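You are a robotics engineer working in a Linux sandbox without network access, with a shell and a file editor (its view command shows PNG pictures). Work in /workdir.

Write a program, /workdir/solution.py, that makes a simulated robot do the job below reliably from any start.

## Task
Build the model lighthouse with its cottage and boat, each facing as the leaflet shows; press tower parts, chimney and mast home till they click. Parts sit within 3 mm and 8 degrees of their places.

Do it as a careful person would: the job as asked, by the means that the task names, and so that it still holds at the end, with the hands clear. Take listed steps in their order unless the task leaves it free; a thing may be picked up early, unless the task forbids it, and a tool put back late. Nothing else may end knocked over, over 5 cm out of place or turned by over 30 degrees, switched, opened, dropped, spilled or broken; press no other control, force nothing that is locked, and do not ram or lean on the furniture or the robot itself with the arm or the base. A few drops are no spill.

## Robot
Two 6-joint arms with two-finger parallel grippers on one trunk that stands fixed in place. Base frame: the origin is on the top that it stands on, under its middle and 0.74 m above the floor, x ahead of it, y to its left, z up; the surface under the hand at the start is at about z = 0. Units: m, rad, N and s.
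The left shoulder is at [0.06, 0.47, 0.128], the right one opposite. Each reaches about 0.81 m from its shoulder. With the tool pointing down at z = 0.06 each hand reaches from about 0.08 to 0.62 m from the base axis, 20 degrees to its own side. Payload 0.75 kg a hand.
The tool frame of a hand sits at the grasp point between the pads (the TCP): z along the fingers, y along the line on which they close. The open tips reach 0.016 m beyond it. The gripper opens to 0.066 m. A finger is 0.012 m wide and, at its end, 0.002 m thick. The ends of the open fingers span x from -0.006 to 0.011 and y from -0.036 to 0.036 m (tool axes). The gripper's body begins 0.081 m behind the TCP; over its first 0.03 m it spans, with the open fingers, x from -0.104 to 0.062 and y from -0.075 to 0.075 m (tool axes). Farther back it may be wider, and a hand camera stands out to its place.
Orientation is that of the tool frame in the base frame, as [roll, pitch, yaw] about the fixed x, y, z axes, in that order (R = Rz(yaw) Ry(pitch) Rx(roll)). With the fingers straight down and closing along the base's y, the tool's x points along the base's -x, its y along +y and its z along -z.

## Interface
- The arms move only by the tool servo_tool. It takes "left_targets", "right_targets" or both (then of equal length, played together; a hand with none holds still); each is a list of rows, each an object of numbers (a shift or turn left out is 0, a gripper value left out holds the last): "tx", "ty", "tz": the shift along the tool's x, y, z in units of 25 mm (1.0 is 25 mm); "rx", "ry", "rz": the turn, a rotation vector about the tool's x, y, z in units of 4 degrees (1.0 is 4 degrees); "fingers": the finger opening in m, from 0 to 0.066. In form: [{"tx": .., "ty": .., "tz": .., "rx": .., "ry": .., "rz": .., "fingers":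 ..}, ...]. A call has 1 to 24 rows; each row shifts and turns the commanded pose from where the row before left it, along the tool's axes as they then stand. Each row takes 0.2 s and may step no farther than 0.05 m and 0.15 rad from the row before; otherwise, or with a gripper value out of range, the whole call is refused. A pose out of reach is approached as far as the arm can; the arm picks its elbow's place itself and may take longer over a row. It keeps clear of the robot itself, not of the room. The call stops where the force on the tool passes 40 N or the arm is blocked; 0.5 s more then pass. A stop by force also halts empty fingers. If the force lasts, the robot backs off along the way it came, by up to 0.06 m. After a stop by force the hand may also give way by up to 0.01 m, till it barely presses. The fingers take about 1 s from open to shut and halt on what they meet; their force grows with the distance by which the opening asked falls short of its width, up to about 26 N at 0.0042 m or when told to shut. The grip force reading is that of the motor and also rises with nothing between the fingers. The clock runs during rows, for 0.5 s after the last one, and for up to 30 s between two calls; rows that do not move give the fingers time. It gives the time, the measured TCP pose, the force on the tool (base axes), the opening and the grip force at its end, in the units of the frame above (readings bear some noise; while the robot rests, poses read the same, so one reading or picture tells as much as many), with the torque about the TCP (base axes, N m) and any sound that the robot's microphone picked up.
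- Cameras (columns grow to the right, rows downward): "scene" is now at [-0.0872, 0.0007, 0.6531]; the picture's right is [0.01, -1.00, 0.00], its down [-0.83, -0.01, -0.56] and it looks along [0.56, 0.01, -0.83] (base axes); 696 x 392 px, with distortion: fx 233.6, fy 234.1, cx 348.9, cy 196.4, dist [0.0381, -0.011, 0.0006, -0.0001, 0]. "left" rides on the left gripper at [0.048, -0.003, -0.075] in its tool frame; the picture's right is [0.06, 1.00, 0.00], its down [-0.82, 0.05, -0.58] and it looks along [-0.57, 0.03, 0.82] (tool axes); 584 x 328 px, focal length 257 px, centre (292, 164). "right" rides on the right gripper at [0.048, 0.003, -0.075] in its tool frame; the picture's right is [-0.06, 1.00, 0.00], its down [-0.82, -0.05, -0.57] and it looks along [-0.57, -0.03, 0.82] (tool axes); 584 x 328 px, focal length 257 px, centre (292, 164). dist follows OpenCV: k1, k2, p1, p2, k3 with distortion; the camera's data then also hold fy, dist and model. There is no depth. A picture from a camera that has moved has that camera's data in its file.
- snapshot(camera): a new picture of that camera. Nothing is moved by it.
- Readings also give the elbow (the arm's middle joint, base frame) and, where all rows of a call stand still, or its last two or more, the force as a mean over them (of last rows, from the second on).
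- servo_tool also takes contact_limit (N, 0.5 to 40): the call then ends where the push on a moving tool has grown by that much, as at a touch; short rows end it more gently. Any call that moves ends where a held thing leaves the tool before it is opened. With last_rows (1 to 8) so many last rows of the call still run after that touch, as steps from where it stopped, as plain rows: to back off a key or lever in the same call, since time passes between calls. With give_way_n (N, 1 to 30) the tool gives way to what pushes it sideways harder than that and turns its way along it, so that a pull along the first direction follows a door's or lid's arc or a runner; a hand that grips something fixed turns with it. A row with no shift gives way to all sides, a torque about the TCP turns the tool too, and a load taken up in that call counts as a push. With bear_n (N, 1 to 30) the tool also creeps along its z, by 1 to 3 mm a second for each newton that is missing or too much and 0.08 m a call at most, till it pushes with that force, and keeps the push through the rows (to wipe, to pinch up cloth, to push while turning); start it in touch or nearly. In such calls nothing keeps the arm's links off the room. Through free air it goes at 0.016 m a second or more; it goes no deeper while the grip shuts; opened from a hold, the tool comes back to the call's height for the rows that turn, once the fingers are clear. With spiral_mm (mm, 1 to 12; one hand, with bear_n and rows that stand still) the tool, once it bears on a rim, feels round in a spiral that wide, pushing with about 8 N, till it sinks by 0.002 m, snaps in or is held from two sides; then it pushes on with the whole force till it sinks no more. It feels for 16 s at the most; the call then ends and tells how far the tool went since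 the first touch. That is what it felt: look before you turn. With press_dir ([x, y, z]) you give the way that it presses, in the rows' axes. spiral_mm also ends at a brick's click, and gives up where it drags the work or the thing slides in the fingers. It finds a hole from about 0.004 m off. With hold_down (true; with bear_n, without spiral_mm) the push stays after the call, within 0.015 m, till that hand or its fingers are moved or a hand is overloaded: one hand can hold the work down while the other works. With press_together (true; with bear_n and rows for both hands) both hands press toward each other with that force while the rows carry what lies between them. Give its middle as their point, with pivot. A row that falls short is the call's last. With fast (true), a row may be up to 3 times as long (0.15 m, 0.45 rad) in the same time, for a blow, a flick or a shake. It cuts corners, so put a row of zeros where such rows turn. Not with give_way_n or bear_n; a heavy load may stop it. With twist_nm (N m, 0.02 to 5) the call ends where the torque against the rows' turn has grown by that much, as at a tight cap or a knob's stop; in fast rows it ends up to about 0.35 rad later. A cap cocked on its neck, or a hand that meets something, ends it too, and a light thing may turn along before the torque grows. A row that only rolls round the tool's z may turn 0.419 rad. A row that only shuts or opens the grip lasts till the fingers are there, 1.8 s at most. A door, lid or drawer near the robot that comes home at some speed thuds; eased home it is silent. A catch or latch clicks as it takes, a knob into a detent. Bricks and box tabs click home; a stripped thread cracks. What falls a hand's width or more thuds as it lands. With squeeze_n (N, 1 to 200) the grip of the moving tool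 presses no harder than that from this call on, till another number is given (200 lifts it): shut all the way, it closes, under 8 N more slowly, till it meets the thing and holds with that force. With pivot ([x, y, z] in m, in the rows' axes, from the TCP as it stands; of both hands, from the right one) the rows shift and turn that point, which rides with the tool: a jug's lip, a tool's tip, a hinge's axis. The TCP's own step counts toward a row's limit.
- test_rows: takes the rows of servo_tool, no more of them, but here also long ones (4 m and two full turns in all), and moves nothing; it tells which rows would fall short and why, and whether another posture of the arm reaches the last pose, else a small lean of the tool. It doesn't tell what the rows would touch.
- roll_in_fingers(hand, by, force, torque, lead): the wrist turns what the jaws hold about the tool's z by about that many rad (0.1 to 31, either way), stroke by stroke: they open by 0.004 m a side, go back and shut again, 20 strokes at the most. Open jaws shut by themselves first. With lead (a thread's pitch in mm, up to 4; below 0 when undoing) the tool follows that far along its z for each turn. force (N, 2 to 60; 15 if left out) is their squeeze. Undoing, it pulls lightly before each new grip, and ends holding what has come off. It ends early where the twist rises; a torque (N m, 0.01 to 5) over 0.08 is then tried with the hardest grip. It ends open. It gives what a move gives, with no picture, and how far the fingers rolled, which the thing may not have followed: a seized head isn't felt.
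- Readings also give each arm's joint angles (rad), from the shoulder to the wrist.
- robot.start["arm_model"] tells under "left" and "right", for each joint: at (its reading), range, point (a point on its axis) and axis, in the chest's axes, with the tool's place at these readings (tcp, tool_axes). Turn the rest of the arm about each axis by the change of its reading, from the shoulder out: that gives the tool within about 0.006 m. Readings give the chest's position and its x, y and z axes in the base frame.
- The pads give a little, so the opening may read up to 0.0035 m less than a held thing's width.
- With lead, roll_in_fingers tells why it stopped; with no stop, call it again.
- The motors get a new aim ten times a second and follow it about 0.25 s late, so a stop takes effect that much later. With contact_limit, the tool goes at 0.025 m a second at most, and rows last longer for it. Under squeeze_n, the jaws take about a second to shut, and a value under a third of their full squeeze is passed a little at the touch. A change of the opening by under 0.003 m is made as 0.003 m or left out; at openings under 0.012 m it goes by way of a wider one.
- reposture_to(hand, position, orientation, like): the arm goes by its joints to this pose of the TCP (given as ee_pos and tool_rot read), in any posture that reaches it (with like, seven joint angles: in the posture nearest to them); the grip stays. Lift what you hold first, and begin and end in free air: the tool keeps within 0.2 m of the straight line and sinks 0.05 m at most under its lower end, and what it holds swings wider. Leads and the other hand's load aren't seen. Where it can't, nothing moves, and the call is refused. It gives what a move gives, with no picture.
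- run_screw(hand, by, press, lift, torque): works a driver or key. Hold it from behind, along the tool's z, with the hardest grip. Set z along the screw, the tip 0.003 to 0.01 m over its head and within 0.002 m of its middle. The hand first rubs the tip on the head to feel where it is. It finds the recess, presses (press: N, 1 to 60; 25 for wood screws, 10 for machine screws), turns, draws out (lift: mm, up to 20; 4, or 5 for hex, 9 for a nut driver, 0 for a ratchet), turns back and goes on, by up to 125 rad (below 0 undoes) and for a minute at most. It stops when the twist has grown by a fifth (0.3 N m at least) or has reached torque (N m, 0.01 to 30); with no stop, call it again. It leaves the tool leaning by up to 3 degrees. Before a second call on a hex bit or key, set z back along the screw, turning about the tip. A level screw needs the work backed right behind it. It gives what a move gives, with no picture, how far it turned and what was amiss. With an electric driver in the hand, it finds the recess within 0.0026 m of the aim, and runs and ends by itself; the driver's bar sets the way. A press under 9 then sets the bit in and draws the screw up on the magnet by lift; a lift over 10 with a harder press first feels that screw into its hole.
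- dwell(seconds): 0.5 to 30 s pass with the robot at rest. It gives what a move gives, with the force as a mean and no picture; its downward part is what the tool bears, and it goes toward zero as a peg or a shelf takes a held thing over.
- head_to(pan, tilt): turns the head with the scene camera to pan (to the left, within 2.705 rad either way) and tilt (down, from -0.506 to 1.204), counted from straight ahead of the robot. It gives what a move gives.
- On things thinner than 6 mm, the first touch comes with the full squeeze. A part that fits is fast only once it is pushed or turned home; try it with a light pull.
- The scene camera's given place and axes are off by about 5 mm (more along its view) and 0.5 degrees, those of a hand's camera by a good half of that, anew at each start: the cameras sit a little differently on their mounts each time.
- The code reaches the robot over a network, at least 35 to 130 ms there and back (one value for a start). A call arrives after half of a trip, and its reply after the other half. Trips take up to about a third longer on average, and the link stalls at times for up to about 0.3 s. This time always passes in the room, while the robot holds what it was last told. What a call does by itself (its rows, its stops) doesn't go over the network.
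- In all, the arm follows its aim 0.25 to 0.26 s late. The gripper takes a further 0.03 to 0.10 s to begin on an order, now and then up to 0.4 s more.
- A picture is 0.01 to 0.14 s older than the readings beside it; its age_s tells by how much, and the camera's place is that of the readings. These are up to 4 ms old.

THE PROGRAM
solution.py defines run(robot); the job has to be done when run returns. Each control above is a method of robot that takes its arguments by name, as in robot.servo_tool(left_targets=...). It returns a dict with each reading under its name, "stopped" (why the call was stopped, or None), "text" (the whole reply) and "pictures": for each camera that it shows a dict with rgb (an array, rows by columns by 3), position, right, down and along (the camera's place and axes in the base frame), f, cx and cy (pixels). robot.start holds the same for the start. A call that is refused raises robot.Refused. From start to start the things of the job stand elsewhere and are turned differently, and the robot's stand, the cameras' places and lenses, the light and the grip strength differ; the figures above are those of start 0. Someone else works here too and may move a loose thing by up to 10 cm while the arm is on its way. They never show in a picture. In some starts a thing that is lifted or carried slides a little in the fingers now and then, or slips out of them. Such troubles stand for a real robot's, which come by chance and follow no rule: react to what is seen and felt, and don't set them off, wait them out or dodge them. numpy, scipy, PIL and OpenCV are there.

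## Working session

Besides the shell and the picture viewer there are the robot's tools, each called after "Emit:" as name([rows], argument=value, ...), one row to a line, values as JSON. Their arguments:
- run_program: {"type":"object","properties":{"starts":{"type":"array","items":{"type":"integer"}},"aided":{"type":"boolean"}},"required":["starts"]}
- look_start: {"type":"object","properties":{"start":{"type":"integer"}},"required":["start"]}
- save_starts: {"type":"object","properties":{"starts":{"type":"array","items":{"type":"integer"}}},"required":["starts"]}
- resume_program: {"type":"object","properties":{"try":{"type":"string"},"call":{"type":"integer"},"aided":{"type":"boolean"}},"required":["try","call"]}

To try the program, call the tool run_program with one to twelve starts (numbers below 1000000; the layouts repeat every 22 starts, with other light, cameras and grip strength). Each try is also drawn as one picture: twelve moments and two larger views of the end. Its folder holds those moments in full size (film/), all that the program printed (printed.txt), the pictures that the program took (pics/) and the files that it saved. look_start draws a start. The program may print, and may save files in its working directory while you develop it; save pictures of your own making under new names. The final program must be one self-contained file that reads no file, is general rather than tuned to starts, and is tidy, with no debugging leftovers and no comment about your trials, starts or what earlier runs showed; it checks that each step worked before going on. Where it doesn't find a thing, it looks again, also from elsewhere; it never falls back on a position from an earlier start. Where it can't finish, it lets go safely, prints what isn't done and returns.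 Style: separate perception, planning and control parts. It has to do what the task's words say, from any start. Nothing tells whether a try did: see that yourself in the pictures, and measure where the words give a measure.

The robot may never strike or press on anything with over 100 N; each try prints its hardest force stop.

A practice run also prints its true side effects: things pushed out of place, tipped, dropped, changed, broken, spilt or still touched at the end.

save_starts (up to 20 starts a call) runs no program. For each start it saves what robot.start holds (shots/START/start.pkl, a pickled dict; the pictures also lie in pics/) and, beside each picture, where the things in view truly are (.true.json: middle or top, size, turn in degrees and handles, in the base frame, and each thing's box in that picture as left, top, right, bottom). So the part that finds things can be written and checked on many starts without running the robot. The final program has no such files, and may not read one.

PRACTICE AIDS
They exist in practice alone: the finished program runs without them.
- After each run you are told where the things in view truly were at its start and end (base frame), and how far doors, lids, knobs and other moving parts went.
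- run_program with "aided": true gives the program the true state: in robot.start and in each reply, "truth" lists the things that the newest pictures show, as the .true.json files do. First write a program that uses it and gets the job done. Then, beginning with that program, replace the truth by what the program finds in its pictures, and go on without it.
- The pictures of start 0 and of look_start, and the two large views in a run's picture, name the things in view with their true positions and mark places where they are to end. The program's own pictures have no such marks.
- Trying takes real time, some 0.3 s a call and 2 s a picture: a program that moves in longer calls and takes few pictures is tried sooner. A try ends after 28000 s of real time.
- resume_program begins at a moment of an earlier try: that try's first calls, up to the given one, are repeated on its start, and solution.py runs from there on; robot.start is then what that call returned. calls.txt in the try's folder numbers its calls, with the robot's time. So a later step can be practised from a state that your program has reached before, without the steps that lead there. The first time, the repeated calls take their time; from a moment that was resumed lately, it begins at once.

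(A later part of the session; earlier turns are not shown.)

View /workdir/runs/056_start185/v1048.jpg

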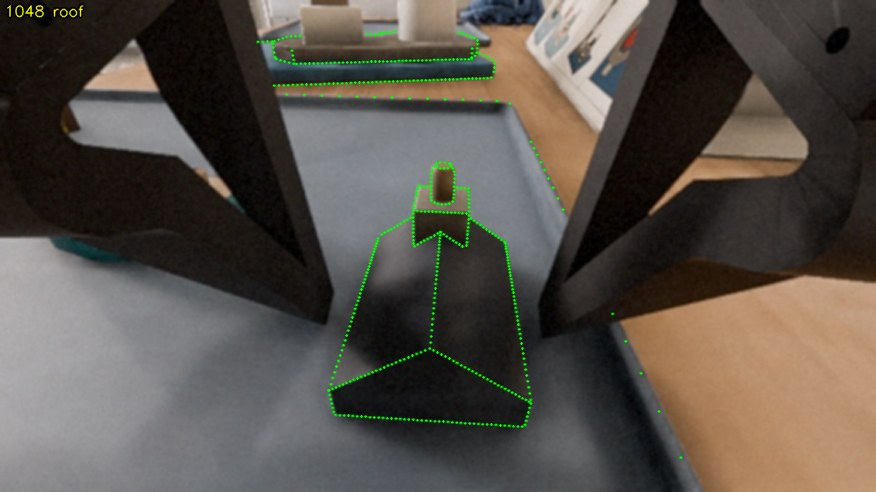

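```bash
cd /workdir && awk '/== 1037 pick/,/== 1200/' runs/056_start176/log.txt | cut -c1-200 | grep -B4 -E "TROUBLE|pick" | head -70; echo; awk '/== 1032 pick/,/== 1130/' runs/056_start180/log.txt | cut -c1-200 | grep -B4 -E "TROUBLE|pick" | head -40; ls runs/056_start176/v1[01]*|tr '\n' ' '; ls runs/056_start180/v10*|tr '\n' ' '; cat src/60_room.py
```

```text
== 1037 pick chimney left pinch w15 lean 47 at [0.68  0.084 0.019] q [ 0.49  1.12  0.63  0.29  0.64 -0.29]
--
    1055 creep e[1.0 -0.7 4.3] lag 2 3 -8 -9 2 0 F -11 6 9 op 31.3 
    1056 creep e[1.7 -0.4 3.7] lag 2 7 -14 -11 16 -4 F -6 2 5 op 31.3 
    1057 creep e[1.5 -0.1 3.8] lag 2 8 -11 -6 15 -15 F -10 4 6 op 31.0 
    1058 creep e[1.5 -0.0 3.8] lag 3 11 -10 -5 18 -22 F -7 3 7 op 31.0 
TROUBLE 1059 something is in the way of the left hand
--
    1072 travel e[0.2 0.5 -0.1] lag -2 -3 -9 6 0 -5 F -1 1 2 op 65.9 
  look 1073 l islan 0.80 ft 0.95 mast 0.89 cotta 0.76 
  recognised 0.81 True
  examined True 
== 1073 pick chimney left exact w13 lean -45 at [0.677 0.09  0.016] q [0.45 1.16 0.53 0.43 0.78 2.63]
--
    1089 creep e[-0.3 -0.4 5.8] lag 26 4 -18 -4 5 6 F -4 4 6 op 28.8 
  look 1090 l islan 0.84 chimn 0.94 
    1091 creep e[-4.0 -9.2 8.0] lag 13 6 -5 -3 0 -5 F -17 10 9 op 28.8 
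    1092 creep e[-3.5 -8.9 8.0] lag 7 7 4 -8 -5 -6 F -6 4 12 op 29.2 
TROUBLE 1093 something is in the way of the left hand
--
    1107 travel e[1.4 2.6 -2.1] lag 1 -9 -4 7 -2 -8 F 4 -1 4 op 65.9 
  look 1108 l islan 0.84 ft 0.95 mast 0.88 cotta 0.68 
  recognised 0.79 True
  examined True 
== 1108 pick chimney left pinch w18 lean 42 at [0.677 0.083 0.02 ] q [0.53 1.2  0.42 0.02 0.84 0.08]
--
    1122 creep e[5.1 6.7 1.7] lag 18 -42 4 4 -9 0 F 26 -13 -2 op 33.8 
    1123 creep e[4.1 2.0 6.0] lag 20 -8 18 -2 -11 0 F -16 13 7 op 33.5 
  look 1124 l islan 0.77 chimn 0.87 
    1125 creep e[-13.8 -20.4 0.6] lag -14 11 -27 -4 10 -4 F -14 7 6 op 34.2 
TROUBLE 1126 something is in the way of the left hand
--
    1136 travel e[-0.4 4.4 -5.4] lag 0 -10 -3 4 -3 0 F -3 2 2 op 65.9 
  look 1137 l islan 0.88 
  recognised 0.84 True
  examined True 
== 1137 pick chimney left exact w13 lean -45 at [0.676 0.084 0.016] q [0.47 1.16 0.53 0.38 0.76 2.7 ]
--
    1154 creep e[-2.3 -6.5 8.2] lag 0 2 -2 -8 0 2 F -16 8 9 op 29.2 
    1155 creep e[-1.2 -6.2 7.4] lag -3 4 2 -13 2 -2 F -4 2 11 op 29.2 
    1156 creep e[-0.9 -6.1 7.4] lag -9 9 1 -10 10 -14 F -3 1 12 op 29.2 
    1157 creep e[-0.9 -6.1 7.4] lag -13 8 13 -12 6 -19 F 3 -4 13 op 29.2 
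TROUBLE 1158 something is in the way of the left hand
--
    1172 travel e[0.7 1.0 -1.2] lag -1 -8 -3 6 -3 -10 F -2 0 3 op 65.9 
  look 1173 l islan 0.84 ft 0.97 mast 0.86 cotta 0.77 
  recognised 0.80 True
  examined True 
== 1173 pick chimney left pinch w19 lean 47 at [0.672 0.077 0.019] q [ 0.59  1.11  0.63 -0.28  0.67  0.49]
--
    1242 travel e[0.9 -0.9 2.8] lag -2 -23 -1 0 -2 -1 F 6 -2 -4 op 65.9 
  look 1243 l islan 0.72 ft 0.92 boat 0.72 
  recognised 0.74 True
  examined True 
== 1243 pick chimney left exact w13 lean -35 at [0.45  0.335 0.021] q [ 0.54  0.55  1.6  -0.49  1.39 -0.83]
--
  look 1319 l ft 0.92 wheel 0.78 
  recognised 0.73 True
  facings best 0 margin 3967
  examined True 
== 1319 pick boat left exact w5 lean 45 at [0.523 0.345 0.041] q [ 0.5   0.74  1.27 -0.66  1.56  2.17]
--
  look 1381 l islan 0.85 boat 0.80 ft 0.92 cotta 0.87 roof 0.84 chimn 0.85 foot 0.93 
  examined True [0.5 0.4 0.1 | -0.2 -0.8 0.4]
  sits boat True [0.5 0.4 0.1 | -0.2 -0.8 0.4]
  accept [0.5 0.4 0.1 | -0.2 -0.8 0.4] owed 0
== 1381 pick wheelhouse left exact w26 lean 40 at [0.602 0.24  0.026] q [ 0.23  0.65  1.46  0.83  0.65 -1.2 ]
--
  look 1438 l islan 0.81 boat 0.81 wheel 0.87 cotta 0.91 
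  examined True [-0.0 -0.4 0.4 | -2.2 -0.4 -0.7]

== 1032 pick roof left exact w56 lean 50 at [0.536 0.187 0.023] q [ 0.71  0.56  1.75 -1.39  0.53  1.9 ]
--
    1049 creep e[3.2 0.8 4.8] lag 5 1 7 -5 -2 -13 F -2 0 7 op 65.9 
    1050 creep e[3.5 0.8 5.0] lag 9 4 10 0 -2 -18 F 3 -2 9 op 65.9 
    1051 creep e[3.5 0.7 5.0] lag 12 8 12 6 0 -24 F 4 -3 9 op 65.9 
    1052 creep e[3.3 0.7 4.7] lag 15 11 14 8 0 -35 F 2 2 11 op 65.9 
TROUBLE 1053 something is in the way of the left hand
--
  look 1066 l islan 0.84 ft 0.87 mast 0.85 wheel 0.66 
  recognised 0.48 True
  facings best 0 margin 11649
  examined True 
== 1066 pick roof left exact w56 lean 50 at [0.537 0.188 0.023] q [ 0.71  0.56  1.75 -1.39  0.53  1.9 ]
--
  look 1083 l ft 0.81 mast 0.45 boat 0.67 roof 0.76 
    1084 creep e[2.7 1.7 5.0] lag 8 3 0 -1 0 -11 F -1 4 8 op 65.8 
    1085 creep e[2.8 1.5 4.8] lag 10 6 1 5 -3 -23 F -7 4 13 op 65.4 
    1086 creep e[2.8 1.6 4.6] lag 12 9 2 8 -6 -32 F -3 3 12 op 65.8 
TROUBLE 1087 something is in the way of the left hand
--
  look 1100 l islan 0.83 ft 0.87 mast 0.85 wheel 0.68 
  recognised 0.48 True
  facings best 0 margin 11600
  examined True 
== 1100 pick roof left pinch w57 lean 42 at [0.544 0.195 0.024] q [ 0.27  0.89  1.02  0.78  1.36 -1.85]
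--
  look 1157 r islan 0.85 ft 0.87 chimn 0.92 
  recognised 0.81 True
  facings best 0 margin 2058
  examined True 
== 1157 pick roof left exact w40 lean 50 at [0.605 0.01  0.019] q [ 0.59  1.05  0.78  0.75  0.63 -0.98]
--
  look 1217 r islan 0.77 ft 0.92 chimn 0.89 foot 0.84 
  recognised 0.78 True
  facings best 0 margin 1892
  examined True 
== 1217 pick roof right exact w56 lean 40 at [ 0.612 -0.004  0.02 ] q [ 0.76  1.15  0.5  -0.25  0.79  0.31]
--
  look 1276 r islan 0.84 cotta 0.85 roof 0.85 foot 0.76 wrr 0.96 wwr 0.94 
  examined True [-0.6 -0.5 0.4 | -0.1 -0.3 -0.2]
runs/056_start176/v1003.jpg runs/056_start176/v1007.jpg runs/056_start176/v1012.jpg runs/056_start176/v1016.jpg runs/056_start176/v1020.jpg runs/056_start176/v1034.jpg runs/056_start176/v1037.jpg runs/056_start176/v1041.jpg runs/056_start176/v1044.jpg runs/056_start176/v1048.jpg runs/056_start176/v1053.jpg runs/056_start176/v1070.jpg runs/056_start176/v1073.jpg runs/056_start176/v1078.jpg runs/056_start176/v1081.jpg runs/056_start176/v1085.jpg runs/056_start176/v1090.jpg runs/056_start176/v1105.jpg runs/056_start176/v1108.jpg runs/056_start176/v1112.jpg runs/056_start176/v1115.jpg runs/056_start176/v1119.jpg runs/056_start176/v1124.jpg runs/056_start176/v1133.jpg runs/056_start176/v1137.jpg runs/056_start176/v1141.jpg runs/056_start176/v1144.jpg runs/056_start176/v1148.jpg runs/056_start176/v1153.jpg runs/056_start176/v1170.jpg runs/056_start176/v1173.jpg runs/056_start176/v1177.jpg runs/056_start176/v1180.jpg runs/056_start176/v1184.jpg runs/056_start176/v1189.jpg runs/056_start180/v1005.jpg runs/056_start180/v1009.jpg runs/056_start180/v1014.jpg runs/056_start180/v1018.jpg runs/056_start180/v1022.jpg runs/056_start180/v1025.jpg runs/056_start180/v1028.jpg runs/056_start180/v1032.jpg runs/056_start180/v1036.jpg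 runs/056_start180/v1039.jpg runs/056_start180/v1043.jpg runs/056_start180/v1048.jpg runs/056_start180/v1063.jpg runs/056_start180/v1066.jpg runs/056_start180/v1071.jpg runs/056_start180/v1074.jpg runs/056_start180/v1078.jpg runs/056_start180/v1083.jpg runs/056_start180/v1097.jpg # ======================================================================================
# Planning: what is in the way
# ======================================================================================

FAR = 0.04    # wider gaps aren't told apart
LEEWAY = np.array([0.1, 0.07, 0.1, 0.2, 0.08, 0.2])    # plans keep so far from the limits of the joints if they can

# Balls that fill the links of an arm: x, y, z and radius
UPPER_BALLS = np.array([(0, 0, z, 28) for z in (100, 140, 180, 220, 255)] + [(0, 0, 290, 48), (60, 0, 300, 56)]) * MM
FORE_BALLS = np.array([(0, 0, 55, 45), (0, 0, 105, 34), (0, 0, 150, 34), (0, 0, 200, 38), (0, 0, 250, 38), (0, 0, 300, 42)]) * MM
HAND_BALLS = np.array([(0, 0, -165, 40), (0, 0, -130, 40), (-82, 0, -115, 32), (-50, 0, -122, 30)] + [
    (x, y * side, z, radius) for side in (1, -1)
    for x, y, z, radius in ((46, 9, -90, 20), (0, 22, -105, 32), (0, 57, -98, 26), (10, 69, -87, 8), (-10, 69, -87, 8))]) * MM
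FINGER_BALLS = np.array([(2.5 + x * side, y, z, radius) for side in (1, -1) for x, y, z, radius in (
    (5, 1, 15, 1), (5, 2.3, 9, 2.5), (5.7, 5, 0, 4), (6, 5.5, -12, 6), (7, 8, -27, 9), (8, 11, -45, 12), (8, 14, -65, 16),
    (8, 11, -10, 3.5), (9.5, 15.5, -20, 4.5), (11, 19.5, -31, 5.5), (12.5, 23.5, -43, 6.5))]) * MM


def hand_balls(opening):
    finger = FINGER_BALLS + (0, opening / 2, 0, 0)
    return np.vstack([HAND_BALLS, finger, finger * (1, -1, 1, 1)])


@lru_cache
def piece_balls(kind):
    points = kind.mesh.scatter(50)[0]
    return np.c_[points, np.full(len(points), 0.15 * kind.mesh.radius)]


def carried(pose, balls):
    centres = apply(pose, balls[:, :3])
    return np.concatenate([centres, np.broadcast_to(balls[:, 3:], centres.shape[:-1] + (1,))], -1)


def arm_balls(tool, joints, hand):
    """The balls of an arm at these joint readings; hand are those that ride with the tool."""
    return np.concatenate([carried(link, balls) for link, balls in zip(tool.links_at(joints), (UPPER_BALLS, FORE_BALLS, hand))], -2)


def arm_solids(tool):
    upper, fore, hand = tool.links_at(tool.joints)
    return [block(70, 90, 0, 335, pose=upper), block(84, 100, -45, 340, radius=40, pose=fore),
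            block(170, 150, -170, -70, (-20, 0), 40, hand), block(40, 100, -70, 18, pose=hand)]


class Room:
    """Everything that one arm has to keep clear of."""

    def __init__(self, world, without=(), arm=None):
        self.ground, self.groups = world.ground, []
        for thing in world.present():
            if thing not in without:
                self.add([(thing.placed() @ pose, half, radius) for pose, half, radius in thing.kind.solids])
        for shoulder in SHOULDER.values():
            self.add([drum(110, 0, 90, shoulder[:2] / MM)])
        self.add([block(400, 500, 0, 900, (-180, 0))])
        if arm is not None:
            self.add(arm_solids(world.tools[arm]))

    def add(self, solids):
        middles = np.array([pose[:3, 3] for pose, _, _ in solids])
        extents = np.array([np.abs(pose[:3, :3]) @ half for pose, half, _ in solids])
        self.groups.append(((middles - extents).min(0), (middles + extents).max(0),
                            [(inverse(pose), half, radius) for pose, half, radius in solids]))

    def gaps(self, balls):
        """How far each ball is from the nearest obstacle."""
        points, radii = balls[..., :3].reshape(-1, 3), balls[..., 3].ravel()
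        distances = np.minimum(self.ground.distance(points), FAR + radii)
        lows, highs = points.T - distances, points.T + distances
        for low, high, solids in self.groups:
            near = np.flatnonzero(((highs > low[:, None]) & (lows < high[:, None])).all(0))
            for to_solid, half, radius in solids if len(near) else ():
                outside = np.abs(apply(to_solid, points[near])) - half
                beside = norm(np.maximum(outside[:, :2] + radius, 0)) - radius
                distances[near] = np.minimum(distances[near], np.hypot(np.maximum(beside, 0), np.maximum(outside[:, 2], 0)))
        return (distances - radii).reshape(balls.shape[:-1])


def riding_balls(world, side):
    """The balls of a hand as it is now, and of what it holds."""
    held = [carried(thing.pose, piece_balls(thing.kind)) for thing in world.held(side)]
    return np.vstack([hand_balls(world.openings[side]), *held])


def shortfall(value, wanted, span):
    return (np.maximum(wanted - value, 0) / span) ** 2


def strain(joints):
    """How awkward a posture is; infinite where it is beyond the limits."""
    cost = (shortfall(joints[..., 2], 0.95, 0.3) + shortfall(joints[..., 4], 0.65, 0.25) + shortfall(-joints[..., 4], -1.7, 0.3)
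            + 0.15 * joints[..., 3] ** 2 + 0.05 * joints[..., 5] ** 2
            + shortfall(np.minimum(joints - LOWEST, HIGHEST - joints), LEEWAY, LEEWAY / 5).sum(-1))
    return np.where(within_range(joints), cost, np.inf)


# ======================================================================================
# Planning: paths
# ======================================================================================

TRAVEL = np.array([0.5, 0.5, 0.4, 0.2, 0.2, 0.1])    # about so far the hand moves with each radian of a joint


def between(start, end, step=0.012):
    return np.linspace(start, end, int(np.abs(end - start) @ TRAVEL / step) + 2)


def plan_path(world, side, goal, margin=0.03):
    """Joint angles to go through to reach the goal. The margin is kept except close to both ends."""
    tool, room, hand = world.tools[side], Room(world, world.held(side), OTHER[side]), riding_balls(world, side)
    ends = arm_balls(tool, np.array([tool.joints, goal]), hand)
    end_gaps = room.gaps(ends)

    def free(path):
        balls = arm_balls(tool, path, hand)
        needed = (end_gaps[:, None] + 0.25 * norm(balls[..., :3] - ends[:, None, :, :3])).min(0)
        return (room.gaps(balls) > np.minimum(needed, margin) - 2 * MM).all(1)

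    if free(between(tool.joints, goal)).all():
        return [goal]
    random = np.random.default_rng(0)
    for scatter in (0.5, 1, 2):
        nodes = tool.joints + np.clip(random.uniform(-0.3, 1.3, (150, 1)), 0, 1) * (goal - tool.joints)
        nodes += scatter * random.random((150, 1)) * random.normal((0, -0.6, 0.2, 0, 0, 0), (0.25, 0.4, 0.5, 0.3, 0.4, 0.2), (150, 6))
        nodes = np.vstack([tool.joints, goal, nodes[within_range(nodes) & free(nodes)][:70]])
        lengths, checked = norm((nodes[:, None] - nodes) * TRAVEL) + 0.03, set()
        for _ in range(400):
            total, next_node = dijkstra(lengths, indices=1, return_predecessors=True)
            if np.isinf(total[0]):
                break
            route = [0]
            while route[-1] != 1:
                route.append(next_node[route[-1]])
            for a, b in zip(route, route[1:]):
                if (a, b) not in checked and not free(between(nodes[a], nodes[b])).all():
                    lengths[a, b] = lengths[b, a] = np.inf
                    break
                checked.add((a, b))
            else:
                return list(nodes[route[1:]])
    if margin > 0.008:
        return plan_path(world, side, goal, 0.55 * margin)
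    raise Trouble(f"there is no free path for the {side} arm")


# ======================================================================================
# Planning: viewpoints
# ======================================================================================

CLEAR_RAY = np.array([-0.42, 0, 0.907])    # in the tool frame: along it the hand's camera looks out between open fingertips


def plan_view(world, sides, target, distance, merit, margin=0.025):
    """The arm and the joint angles for a look at a target; merit rates lines of sight. None if there is no way."""
    azimuths, leans = np.meshgrid(np.arange(0, 360, 15) * DEG, np.arange(-40, 56, 7.5) * DEG)
    rotations = np.tile(leaning(azimuths.ravel(), leans.ravel()), (3, 1, 1))
    scales = np.repeat([1, 1.25, 1.6], azimuths.size)
    sights = rotations @ CLEAR_RAY
    eyes = target - sights * (distance * scales)[:, None]
    best = (np.inf, None)
    for side in sides:
        tool, room = world.tools[side], Room(world, world.held(side), OTHER[side] if world.held(OTHER[side]) else None)
        joints = tool.joints_for(frame(eyes - rotations @ world.mounts[side][:3, 3], rotations))
        cost = 0.3 * strain(joints) + 2 * (scales - 1) - merit(sights) + 0.5 * norm((joints - tool.joints) * TRAVEL)
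        fit = np.flatnonzero(np.isfinite(cost))
        if len(fit):
            clear = room.gaps(arm_balls(tool, joints[fit], riding_balls(world, side))).min(1) > margin
            line = np.linspace(eyes[fit], target - sights[fit] * 0.06, 16, axis=1)
            hidden = room.gaps(np.pad(line, ((0, 0), (0, 0), (0, 1)), constant_values=0.008)).min(1) < 0
            cost = np.where(clear, cost[fit] + 3 * hidden, np.inf)
            if cost.min() < best[0]:
                best = (cost.min(), (side, joints[fit[cost.argmin()]]))
    return best[1]
```

```bash
cd /workdir && awk '/== 1037 pick/,/== 1200/' runs/056_start176/log.txt | cut -c1-200 | head -130; python3 -c "
import cv2,numpy as np
ims=[cv2.resize(cv2.imread('runs/056_start176/v%d.jpg'%n),None,fx=.75,fy=.75) for n in (1044,1053,1081,1085,1090,1115,1119,1124)]
cv2.imwrite('/tmp/m.png',np.vstack([np.hstack(ims[i:i+2]) for i in range(0,8,2)]))"
```

```text
== 1037 pick chimney left pinch w15 lean 47 at [0.68  0.084 0.019] q [ 0.49  1.12  0.63  0.29  0.64 -0.29]
    1038 grip e[-0.0 0.6 -3.7] lag 0 -36 -13 0 -7 1 F 3 -1 -5 op 31.3 
    1040 travel e[0.4 1.2 -1.7] lag -1 -11 -8 -6 -11 10 F -18 9 1 op 31.3 
  look 1041 l islan 0.77 chimn 0.95 
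    1042 creep e[1.3 2.9 -0.3] lag 0 -5 -19 -1 -3 3 F -17 9 1 op 31.3 
    1043 creep e[0.5 1.4 -0.2] lag 0 -5 -19 6 -3 -7 F -18 9 2 op 31.3 
  look 1044 l islan 0.79 chimn 0.90 
    1045 creep e[0.7 0.1 0.4] lag 0 -10 -8 2 -10 0 F -19 9 1 op 31.3 
    1046 creep e[0.1 1.0 -0.1] lag 2 -6 -16 -4 -6 5 F -18 8 0 op 31.3 
    1047 creep e[0.8 1.4 -0.3] lag 4 -8 -13 -8 -8 10 F -18 9 2 op 31.3 
  look 1048 l islan 0.78 chimn 0.86 
    1049 creep e[1.1 0.2 -0.5] lag 3 -17 2 4 -17 1 F -16 8 2 op 31.3 
    1050 creep e[1.6 -1.2 2.9] lag 2 -25 1 0 -6 3 F 3 -1 0 op 31.3 
    1051 creep e[-0.3 -0.4 -0.2] lag 1 -3 -14 1 4 -1 F 1 -1 4 op 31.3 
    1052 creep e[-0.2 -0.4 1.9] lag 0 3 -24 0 12 -4 F -11 5 6 op 31.3 
  look 1053 l islan 0.84 chimn 0.85 
    1054 creep e[0.6 -0.7 4.7] lag 1 1 -8 -1 0 -3 F -11 5 7 op 31.3 
    1055 creep e[1.0 -0.7 4.3] lag 2 3 -8 -9 2 0 F -11 6 9 op 31.3 
    1056 creep e[1.7 -0.4 3.7] lag 2 7 -14 -11 16 -4 F -6 2 5 op 31.3 
    1057 creep e[1.5 -0.1 3.8] lag 2 8 -11 -6 15 -15 F -10 4 6 op 31.0 
    1058 creep e[1.5 -0.0 3.8] lag 3 11 -10 -5 18 -22 F -7 3 7 op 31.0 
TROUBLE 1059 something is in the way of the left hand
== 1059 back off
    1060 cmd e[0.6 0.2 -1.0] lag 0 -23 -2 0 1 -15 F -1 1 0 op 31.3 
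    1061 grip e[0.6 0.2 -1.0] lag 0 -23 -2 0 1 -15 F -1 2 1 op 31.3 
    1062 creep e[0.4 0.4 -6.6] lag 0 -34 -5 -1 11 -14 F 8 -4 -3 op 31.0 
    1063 creep e[-1.7 2.7 -11.1] lag 2 -42 -6 3 -1 -9 F 6 -4 -5 op 31.0 
    1064 creep e[-1.4 1.1 -6.4] lag 3 -42 -12 -7 0 8 F 19 -9 -5 op 31.3 
    1065 creep e[-1.0 1.2 -4.3] lag 2 -41 -16 5 0 -1 F 9 -5 -6 op 31.3 
== 1066 examine chimney [0.685 0.081 0.006]
    1067 grip e[-1.5 0.7 -9.0] lag -1 -38 -10 -3 0 4 F 22 -11 -3 op 65.9 
    1069 travel e[-1.1 1.1 -2.2] lag 1 -6 -19 0 5 1 F -19 12 -3 op 65.9 
  look 1070 l islan 0.77 ft 0.97 mast 0.93 
  recognised 0.81 True
    1072 travel e[0.2 0.5 -0.1] lag -2 -3 -9 6 0 -5 F -1 1 2 op 65.9 
  look 1073 l islan 0.80 ft 0.95 mast 0.89 cotta 0.76 
  recognised 0.81 True
  examined True 
== 1073 pick chimney left exact w13 lean -45 at [0.677 0.09  0.016] q [0.45 1.16 0.53 0.43 0.78 2.63]
    1074 grip e[-0.3 0.3 -2.4] lag -2 -9 -3 5 -4 -6 F -9 4 1 op 29.2 
    1077 travel e[-0.6 1.3 -6.4] lag 1 -12 -5 3 -5 -1 F -4 3 1 op 29.2 
  look 1078 l islan 0.74 chimn 0.96 
    1079 creep e[-2.3 0.4 -5.1] lag 1 -6 -19 -1 -3 6 F -18 10 1 op 29.2 
    1080 creep e[0.8 0.4 -0.6] lag 3 -13 -2 0 -10 3 F -20 10 0 op 29.2 
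  look 1081 l islan 0.75 chimn 0.95 
    1082 creep e[-1.3 0.2 -3.2] lag 1 -9 -11 1 -10 1 F -17 10 2 op 29.2 
    1083 creep e[-2.2 -3.3 -0.7] lag -3 -9 -9 2 -9 -1 F -22 9 1 op 29.2 
    1084 creep e[3.2 2.7 -0.2] lag 4 -19 9 3 -13 0 F 3 -1 3 op 29.2 
  look 1085 l islan 0.03 chimn 0.93 
    1086 creep e[7.1 12.0 -11.0] lag 19 -38 -1 4 1 -8 F 27 -10 -4 op 28.4 
    1087 creep e[6.4 10.6 -6.2] lag 27 -44 4 11 -1 -11 F 16 -4 -4 op 28.4 
    1088 creep e[2.1 4.2 0.4] lag 28 -31 -13 1 7 5 F 27 -10 -3 op 28.4 
    1089 creep e[-0.3 -0.4 5.8] lag 26 4 -18 -4 5 6 F -4 4 6 op 28.8 
  look 1090 l islan 0.84 chimn 0.94 
    1091 creep e[-4.0 -9.2 8.0] lag 13 6 -5 -3 0 -5 F -17 10 9 op 28.8 
    1092 creep e[-3.5 -8.9 8.0] lag 7 7 4 -8 -5 -6 F -6 4 12 op 29.2 
TROUBLE 1093 something is in the way of the left hand
== 1093 back off
    1094 cmd e[0.3 0.2 -0.3] lag 0 -17 -11 1 6 -11 F 9 -5 -0 op 28.8 
    1095 grip e[0.3 0.2 -0.4] lag 0 -18 -9 0 4 -9 F 9 -4 1 op 28.8 
    1096 creep e[-0.5 0.4 -6.0] lag 0 -31 -11 -3 7 -2 F 15 -8 -4 op 28.8 
    1097 creep e[-3.2 -0.8 -8.6] lag -1 -41 -3 0 -7 0 F -2 0 -5 op 29.2 
    1098 creep e[-2.5 1.0 -10.3] lag -1 -45 -13 0 -5 2 F 8 -3 -7 op 29.2 
    1099 creep e[-0.1 0.4 0.8] lag 0 -38 -14 -1 -4 5 F 3 -2 -4 op 29.2 
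== 1100 examine chimney [0.683 0.078 0.006]
    1101 grip e[-1.4 0.3 -9.7] lag -2 -40 -11 0 2 3 F 15 -7 -5 op 65.9 
    1104 travel e[-1.4 0.0 -2.0] lag -1 -10 -10 3 0 -7 F -20 12 -1 op 65.9 
  look 1105 l islan 0.80 ft 0.97 mast 0.93 
  recognised 0.80 True
    1107 travel e[1.4 2.6 -2.1] lag 1 -9 -4 7 -2 -8 F 4 -1 4 op 65.9 
  look 1108 l islan 0.84 ft 0.95 mast 0.88 cotta 0.68 
  recognised 0.79 True
  examined True 
== 1108 pick chimney left pinch w18 lean 42 at [0.677 0.083 0.02 ] q [0.53 1.2  0.42 0.02 0.84 0.08]
    1109 grip e[1.3 2.1 -2.1] lag 1 -8 -6 3 0 2 F 3 -1 2 op 33.8 
    1111 travel e[-0.5 -0.1 -1.6] lag 2 -3 -26 -7 4 8 F -18 10 0 op 33.8 
  look 1112 l islan 0.75 chimn 0.90 
    1113 creep e[-0.4 0.2 -0.4] lag 1 1 -35 -1 8 -1 F -18 11 0 op 33.8 
    1114 creep e[0.2 -1.5 0.3] lag 0 -12 -6 -3 -7 2 F -20 11 0 op 33.8 
  look 1115 l islan 0.06 chimn 0.89 
    1116 creep e[0.8 -1.9 1.4] lag -1 -37 9 -1 -12 9 F 16 -10 0 op 33.8 
    1117 creep e[-0.9 0.7 -4.5] lag 0 -11 -7 1 -7 1 F -17 10 2 op 33.8 
    1118 creep e[-0.2 0.5 -2.6] lag 0 -9 -10 2 -3 -1 F -19 11 1 op 33.8 
  look 1119 l islan 0.16 chimn 0.99 
    1120 creep e[2.0 3.7 -8.8] lag 5 -50 14 -3 -18 2 F 26 -15 -4 op 33.8 
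    1121 creep e[3.4 5.5 -3.3] lag 12 -47 7 -3 -13 4 F 17 -10 -4 op 33.8 
    1122 creep e[5.1 6.7 1.7] lag 18 -42 4 4 -9 0 F 26 -13 -2 op 33.8 
    1123 creep e[4.1 2.0 6.0] lag 20 -8 18 -2 -11 0 F -16 13 7 op 33.5 
  look 1124 l islan 0.77 chimn 0.87 
    1125 creep e[-13.8 -20.4 0.6] lag -14 11 -27 -4 10 -4 F -14 7 6 op 34.2 
TROUBLE 1126 something is in the way of the left hand
== 1126 back off
    1127 cmd e[-0.7 -0.5 3.6] lag -2 -20 9 4 -16 -4 F -14 10 1 op 33.8 
    1128 grip e[-0.4 -0.1 4.0] lag -1 -19 8 4 -16 -3 F -11 7 2 op 33.8 
== 1129 examine chimney [0.682 0.077 0.006]
    1130 grip e[-0.2 1.4 -5.9] lag 0 -36 -4 2 -6 -3 F 17 -10 -2 op 65.9 
    1132 travel e[-3.5 0.9 -11.7] lag -2 -47 2 0 -7 -2 F 11 -6 -5 op 65.9 
  look 1133 l islan 0.79 mast 0.92 
  recognised 0.78 True
    1136 travel e[-0.4 4.4 -5.4] lag 0 -10 -3 4 -3 0 F -3 2 2 op 65.9 
  look 1137 l islan 0.88 
  recognised 0.84 True
  examined True 
== 1137 pick chimney left exact w13 lean -45 at [0.676 0.084 0.016] q [0.47 1.16 0.53 0.38 0.76 2.7 ]
    1138 grip e[-0.5 4.4 -5.6] lag 0 -11 -2 5 -4 0 F 2 -1 4 op 29.2 
    1140 travel e[0.1 1.8 -9.6] lag 1 -45 2 0 -10 0 F 25 -12 -2 op 29.2 
  look 1141 l islan 0.73 chimn 0.94 
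    1142 creep e[-0.1 2.3 -6.1] lag 2 -8 -16 -1 2 6 F -20 9 1 op 29.2 
    1143 creep e[0.5 1.7 -1.3] lag 2 -13 0 8 -12 -4 F -21 10 1 op 29.2 
  look 1144 l islan 0.74 chimn 0.86 
    1145 creep e[-1.6 0.5 -6.7] lag 1 -13 -7 7 -9 -3 F -18 9 3 op 29.2 
    1146 creep e[-1.5 -0.6 -4.3] lag 0 -10 -12 8 -6 -5 F -18 9 1 op 29.2 
    1147 creep e[-0.4 -1.8 -1.0] lag -1 -15 -1 3 -8 -2 F -20 9 1 op 29.2 
  look 1148 l islan 0.02 chimn 0.90 
    1149 creep e[2.9 5.2 -9.3] lag 8 -39 -6 -2 0 2 F 27 -12 -6 op 28.8 
    1150 creep e[1.9 4.3 -4.6] lag 11 -41 -2 1 -6 -4 F 23 -12 -4 op 28.8 
    1151 creep e[0.9 1.1 0.3] lag 10 -34 -12 1 2 0 F 26 -12 -3 op 28.8 
    1152 creep e[-0.4 -3.2 5.5] lag 5 -4 -3 2 -1 -6 F -11 6 6 op 28.8 
  look 1153 l islan 0.89 chimn 0.89 
    1154 creep e[-2.3 -6.5 8.2] lag 0 2 -2 -8 0 2 F -16 8 9 op 29.2 
    1155 creep e[-1.2 -6.2 7.4] lag -3 4 2 -13 2 -2 F -4 2 11 op 29.2 
    1156 creep e[-0.9 -6.1 7.4] lag -9 9 1 -10 10 -14 F -3 1 12 op 29.2 
    1157 creep e[-0.9 -6.1 7.4] lag -13 8 13 -12 6 -19 F 3 -4 13 op 29.2 
TROUBLE 1158 something is in the way of the left hand
== 1158 back off
    1159 cmd e[0.1 0.4 -0.3] lag 0 -15 -16 1 9 -7 F 14 -6 1 op 29.2 
    1160 grip e[0.1 0.4 -0.3] lag 0 -15 -16 1 9 -7 F 12 -6 0 op 29.2 
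    1161 creep e[-0.6 0.5 -5.6] lag 0 -24 -13 -2 6 -4 F -2 1 -1 op 28.8 
    1162 creep e[-1.3 0.7 -11.0] lag 0 -43 -2 -2 -2 1 F 8 -6 -5 op 29.2 
    1163 creep e[-1.3 1.0 -6.8] lag 1 -37 -21 -9 7 14 F 17 -9 -6 op 29.2 
```

View /tmp/m.png

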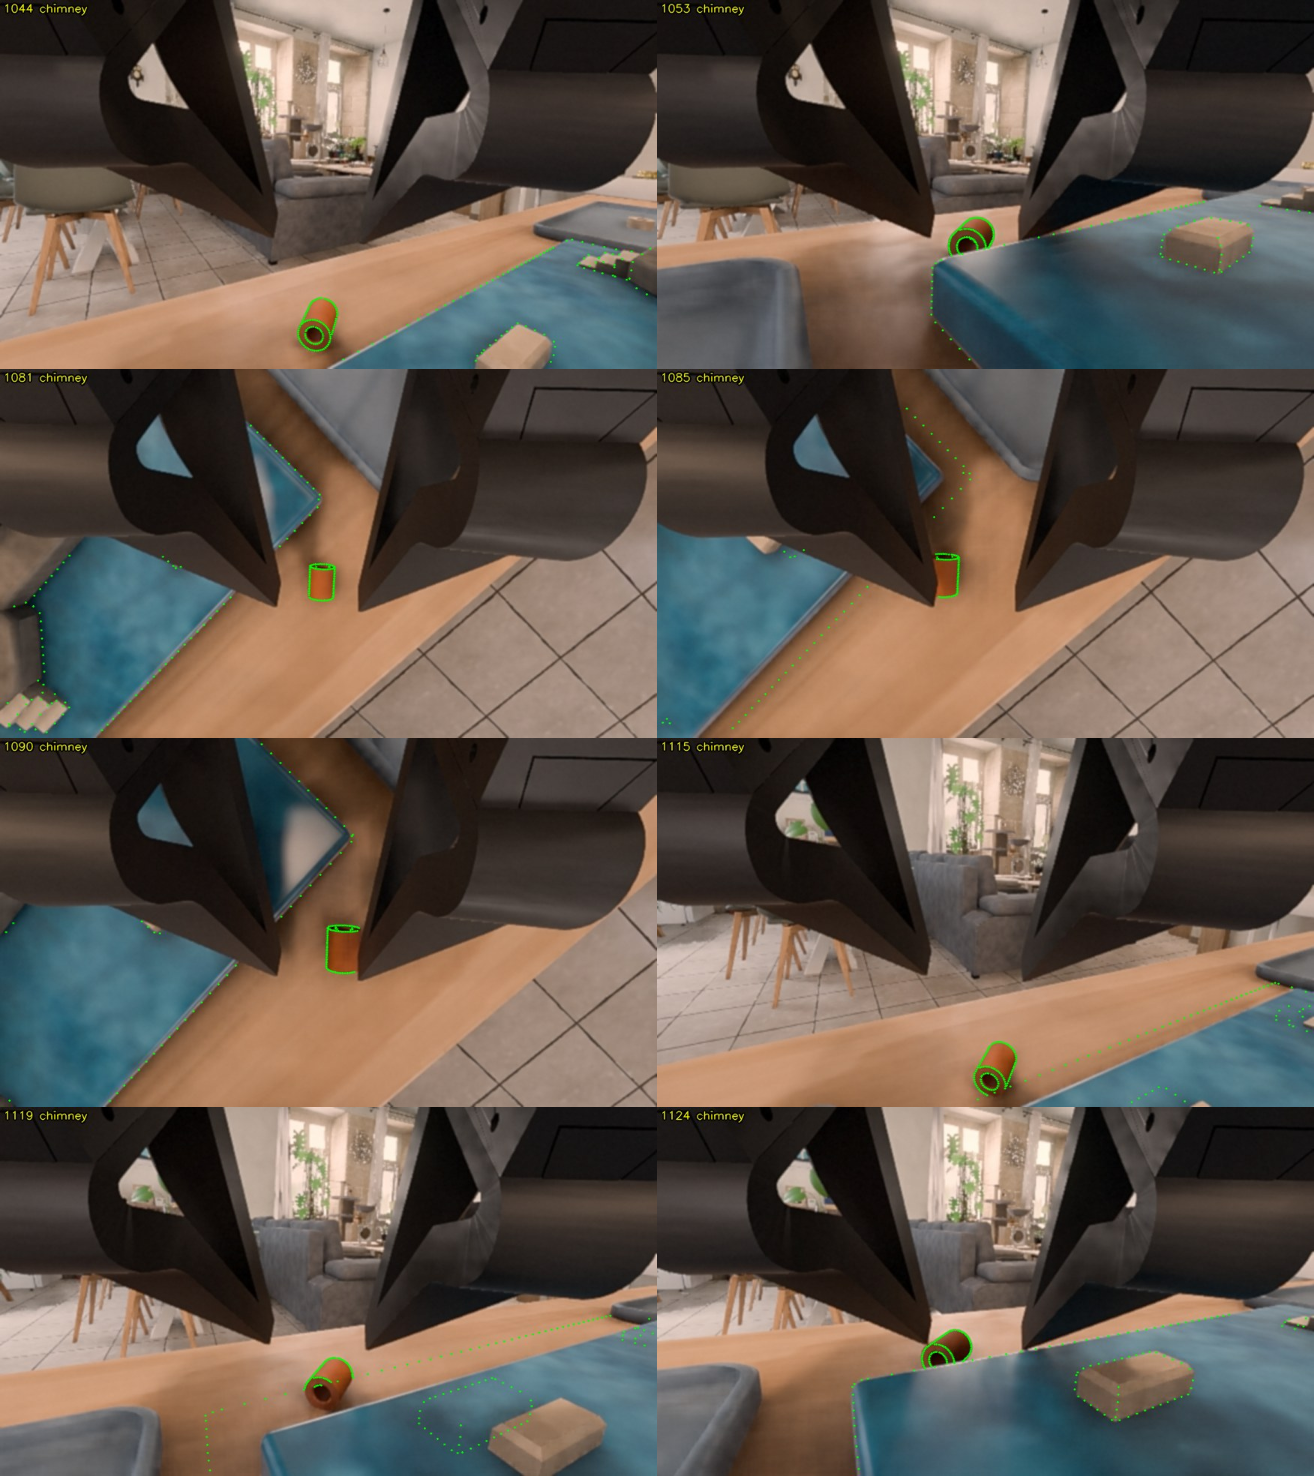

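```bash
cd /workdir && python3 dev/sm.py 056_start163 | cut -c1-170 | head -45; echo; python3 dev/sm.py 056_start185 | cut -c1-170 | sed -n 1,40p; echo;  python3 dev/sm.py 056_start194 | cut -c1-170 | sed -n 12,40p
```

```text
# 056_start163
  2 survey_table  
  38 examine chimney   0.83 0.84 True
  46 search ['glass']  
  63 examine glass   0.43 0.61 True
  77 examine foot   0.89 m1324 True
  80 foot R20 > 20 x1 p9  snap
  133 wrr R20 > 20 x1 p24  holde@137:.29 snap
  190 wwr R20 > 20 x1 p15  holde@194:.27 holde@197:.15! holde@201:.16! holde@206:.19! snap
  243 nrr R25 > 25 x1 p0  holde@247:.31 holde@250:.22! holde@254:.25! holde@259:.28
  295 inspect nrr   True [-0.1 -0.4 1.4 | 0.1 -0.3 0.0]
  302 press again nrr  
  302 nrr R30 top x1 p15  snap
  334 nwr R30 > 30 x1 p0  holde@345:.33 holde@350:.39
  379 inspect nwr   True [-0.3 -0.2 1.3 | 0.0 -0.3 -0.0]
  388 press again nwr  
  388 nwr R35 top x1 p18  snap
  422 gallery R30 > 30 x2 p0 
  472 inspect gallery   True [0.2 -0.2 1.7 | 0.1 -0.3 -0.0]
  480 press again gallery  
  480 gallery R40 top x1 p24  pop snap snap
  519 beacon R35 > 34 x1 p0  holde@526:.15! holde@530:.15! holde@535:.15!
  574 inspect beacon   True [0.7 -0.1 0.3 | 0.3 0.3 0.0] [0.7 -0.1 0.3 | 0.3 0.3 0.0] [T583 no arm can bring the glass to its place]
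  583 examine glass   0.43 0.47 True
  593 glass L35 pinch   glass@602:.26 glass@605:.22 glass@609:.28 [T622 the fingers don't get hold of the glass]
  622 back off  
  629 search ['glass']  
  646 examine glass   0.91 True
  651 glass R35 > 35 x2 p0 
  710 inspect glass   beaco@714:.03! True [-0.2 -0.2 1.4 | -0.2 -0.2 0.0]
  719 press again glass  
  719 glass R40 x0 p12  snap
  754 dome R35 > 35 x1 p0 
  797 inspect dome   True [0.2 0.4 1.3 | 0.4 -0.1 0.2]
  806 press again dome  
  806 dome R40 x0 p15  snap
  838 examine cottage   0.77 m565 0.75 m3083 True
  847 cottage L35 > 36 x1 p9 
  902 inspect cottage   True [-0.7 0.5 -0.3 | -0.2 -0.3 0.4] [-0.7 0.5 -0.3 | -0.2 -0.3 0.4]
  913 examine roof   0.78 m4597 True
  918 roof L20 > DOWN 20  
  967 examine roof   0.78 m5113 True
  971 roof L35 > 34 x1 p9 
  1022 inspect roof   True [-0.4 0.3 0.7 | 0.7 0.2 -0.6] [-0.4 0.3 0.7 | 0.7 0.2 -0.6]
  1030 chimney L-35 > 55 x1 p9  snap

# 056_start185
  2 survey_table  
  38 examine chimney   0.81 0.76 True
  46 examine mast   0.74 True
  49 examine gallery   0.48 0.70 True
  58 examine foot   0.62 m282 galle@65:.37 0.64 m222 m2977 True
  70 foot R20 > 20 x1 p21  snap
  130 wrr R20 > 19 x1 p6  snap
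  180 wwr R20 > 20 x1 p27  holde@184:.10! holde@187:.23! holde@191:.29 holde@196:.27 snap
  243 nrr R25 > 24 x1 p0  holde@250:.35 holde@259:.38
  288 inspect nrr   wwr@292:.38 True [-0.1 -0.5 1.7 | 0.8 -0.6 0.0]
  295 press again nrr  
  295 nrr R31 top x1 p18  snap
  332 nwr R30 > 29 x1 p0  holde@348:.24! pop
  376 inspect nwr   True [-0.4 -0.6 1.5 | 0.5 -0.3 -0.1]
  383 press again nwr  
  383 nwr R35 top x1 p9  snap
  414 inspect nwr   True [-0.2 0.2 0.9 | 0.3 -0.5 0.1] [-0.2 0.2 0.9 | 0.3 -0.5 0.1] owed 1
  423 press again wrr  
  423 wrr R-65 x0 p6  snap [0.0 -0.0 0.0 | 0.0 -0.0 -0.0] [T455 no arm can bring the gallery to its place]
  455 examine gallery   0.58 0.66 True [T464 no arm can bring the gallery to its place]
  464 examine gallery   0.53 0.60 True [T471 no arm can bring the gallery to its place]
  471 examine gallery   0.52 0.66 True [T478 no arm can bring the gallery to its place]
  478 examine gallery   0.60 0.56 True
  485 gallery R35 > 34 x1 p0 
  536 inspect gallery   True [-0.2 -0.2 1.1 | 0.4 0.2 0.0]
  544 press again gallery  
  544 gallery R40 top x1 p21  snap
  583 beacon R35 > 34 x1 p0  holde@590:.23! holde@594:.16! holde@599:.26 pop
  632 inspect beacon   True [0.6 -0.6 0.4 | -0.6 0.4 -0.0] [0.6 -0.6 0.4 | -0.6 0.4 -0.0] owed 1
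  641 press again wrr  
  641 wrr R-65 x0 p6  snap [0.0 0.0 0.0 | -0.0 -0.0 -0.0]
  674 glass R40 > 40 x6 p0  pop
  783 inspect glass   beaco@787:.14! True [0.2 -0.2 1.9 | -1.0 -0.4 -0.1]
  792 press again glass  
  792 glass R39 x0 p18  snap
  827 inspect glass   beaco@831:.14! True [-0.2 0.2 -0.1 | 0.2 -0.2 0.1] [-0.2 0.2 -0.1 | 0.2 -0.2 0.1] owed 1
  836 press again wrr  
  836 wrr R-65 x0 p6  snap [0.0 -0.0 0.0 | 0.0 -0.0 -0.0]
  869 dome R35 > 34 x1 p0 

  328 inspect nrr   True [0.3 0.2 0.7 | -0.4 -1.1 0.0] [0.3 0.2 0.7 | -0.4 -1.1 0.0] owed 1
  337 press again wrr  
  337 wrr R-65 x0 p15  snap [0.0 -0.0 0.0 | 0.0 0.0 0.0]
  372 nwr R50 > 50 x1 p0 
  420 inspect nwr   True [-0.2 0.1 1.1 | -0.0 -0.6 0.1]
  429 press again nwr  
  429 nwr L55 top x1 p18  snap
  462 gallery R50 > 50 x2 p0  pop,pop snap,snap
  534 inspect gallery   True [0.4 0.5 1.8 | 0.1 -0.9 -0.0]
  543 press again gallery  
  543 gallery R55 top x1 p6  snap
  576 beacon R55 > 54 x2 p0  pop
  636 inspect beacon   True [0.6 0.0 0.5 | -0.9 -0.1 0.0] [0.6 0.0 0.5 | -0.9 -0.1 0.0] owed 1
  645 press again wrr  
  645 wrr R-65 x0 p27  [T680 the right arm is held back] [0.0 0.0 0.0 | -0.0 0.0 0.0] owed 1
  687 press again wwr  
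  687 wwr R-65 x0 p6  snap [-0.0 0.0 0.0 | -0.0 -0.0 -0.0]
  717 glass R55 > 55 x1 p0  islan@730:.38 islan@735:.32 pop [T769 something is in the way of the right hand]
  769 back off   [T772 something is in the way of the right hand]
  772 inspect glass   beaco@776:.02! True [0.1 -0.2 1.2 | -0.5 -0.2 0.0]
  781 press again glass  
  781 glass L55 x0 p15  snap
  812 inspect glass   beaco@816:.19! True [0.1 -0.4 0.3 | -0.6 -0.2 -0.2] [0.1 -0.4 0.3 | -0.6 -0.2 -0.2] owed 1
  821 press again wrr  
  821 wrr R-65 x0 p27  [T853 the right arm is held back] [-0.0 0.0 0.0 | 0.0 -0.0 -0.0] owed 1
  860 press again wwr  
  860 wwr R-64 x0 p9  snap [-0.0 0.0 0.0 | -0.0 -0.0 0.0]
  889 dome R55 > 56 x1 p0 
  941 inspect dome   True [0.6 0.8 1.2 | 1.2 0.4 0.1]
```

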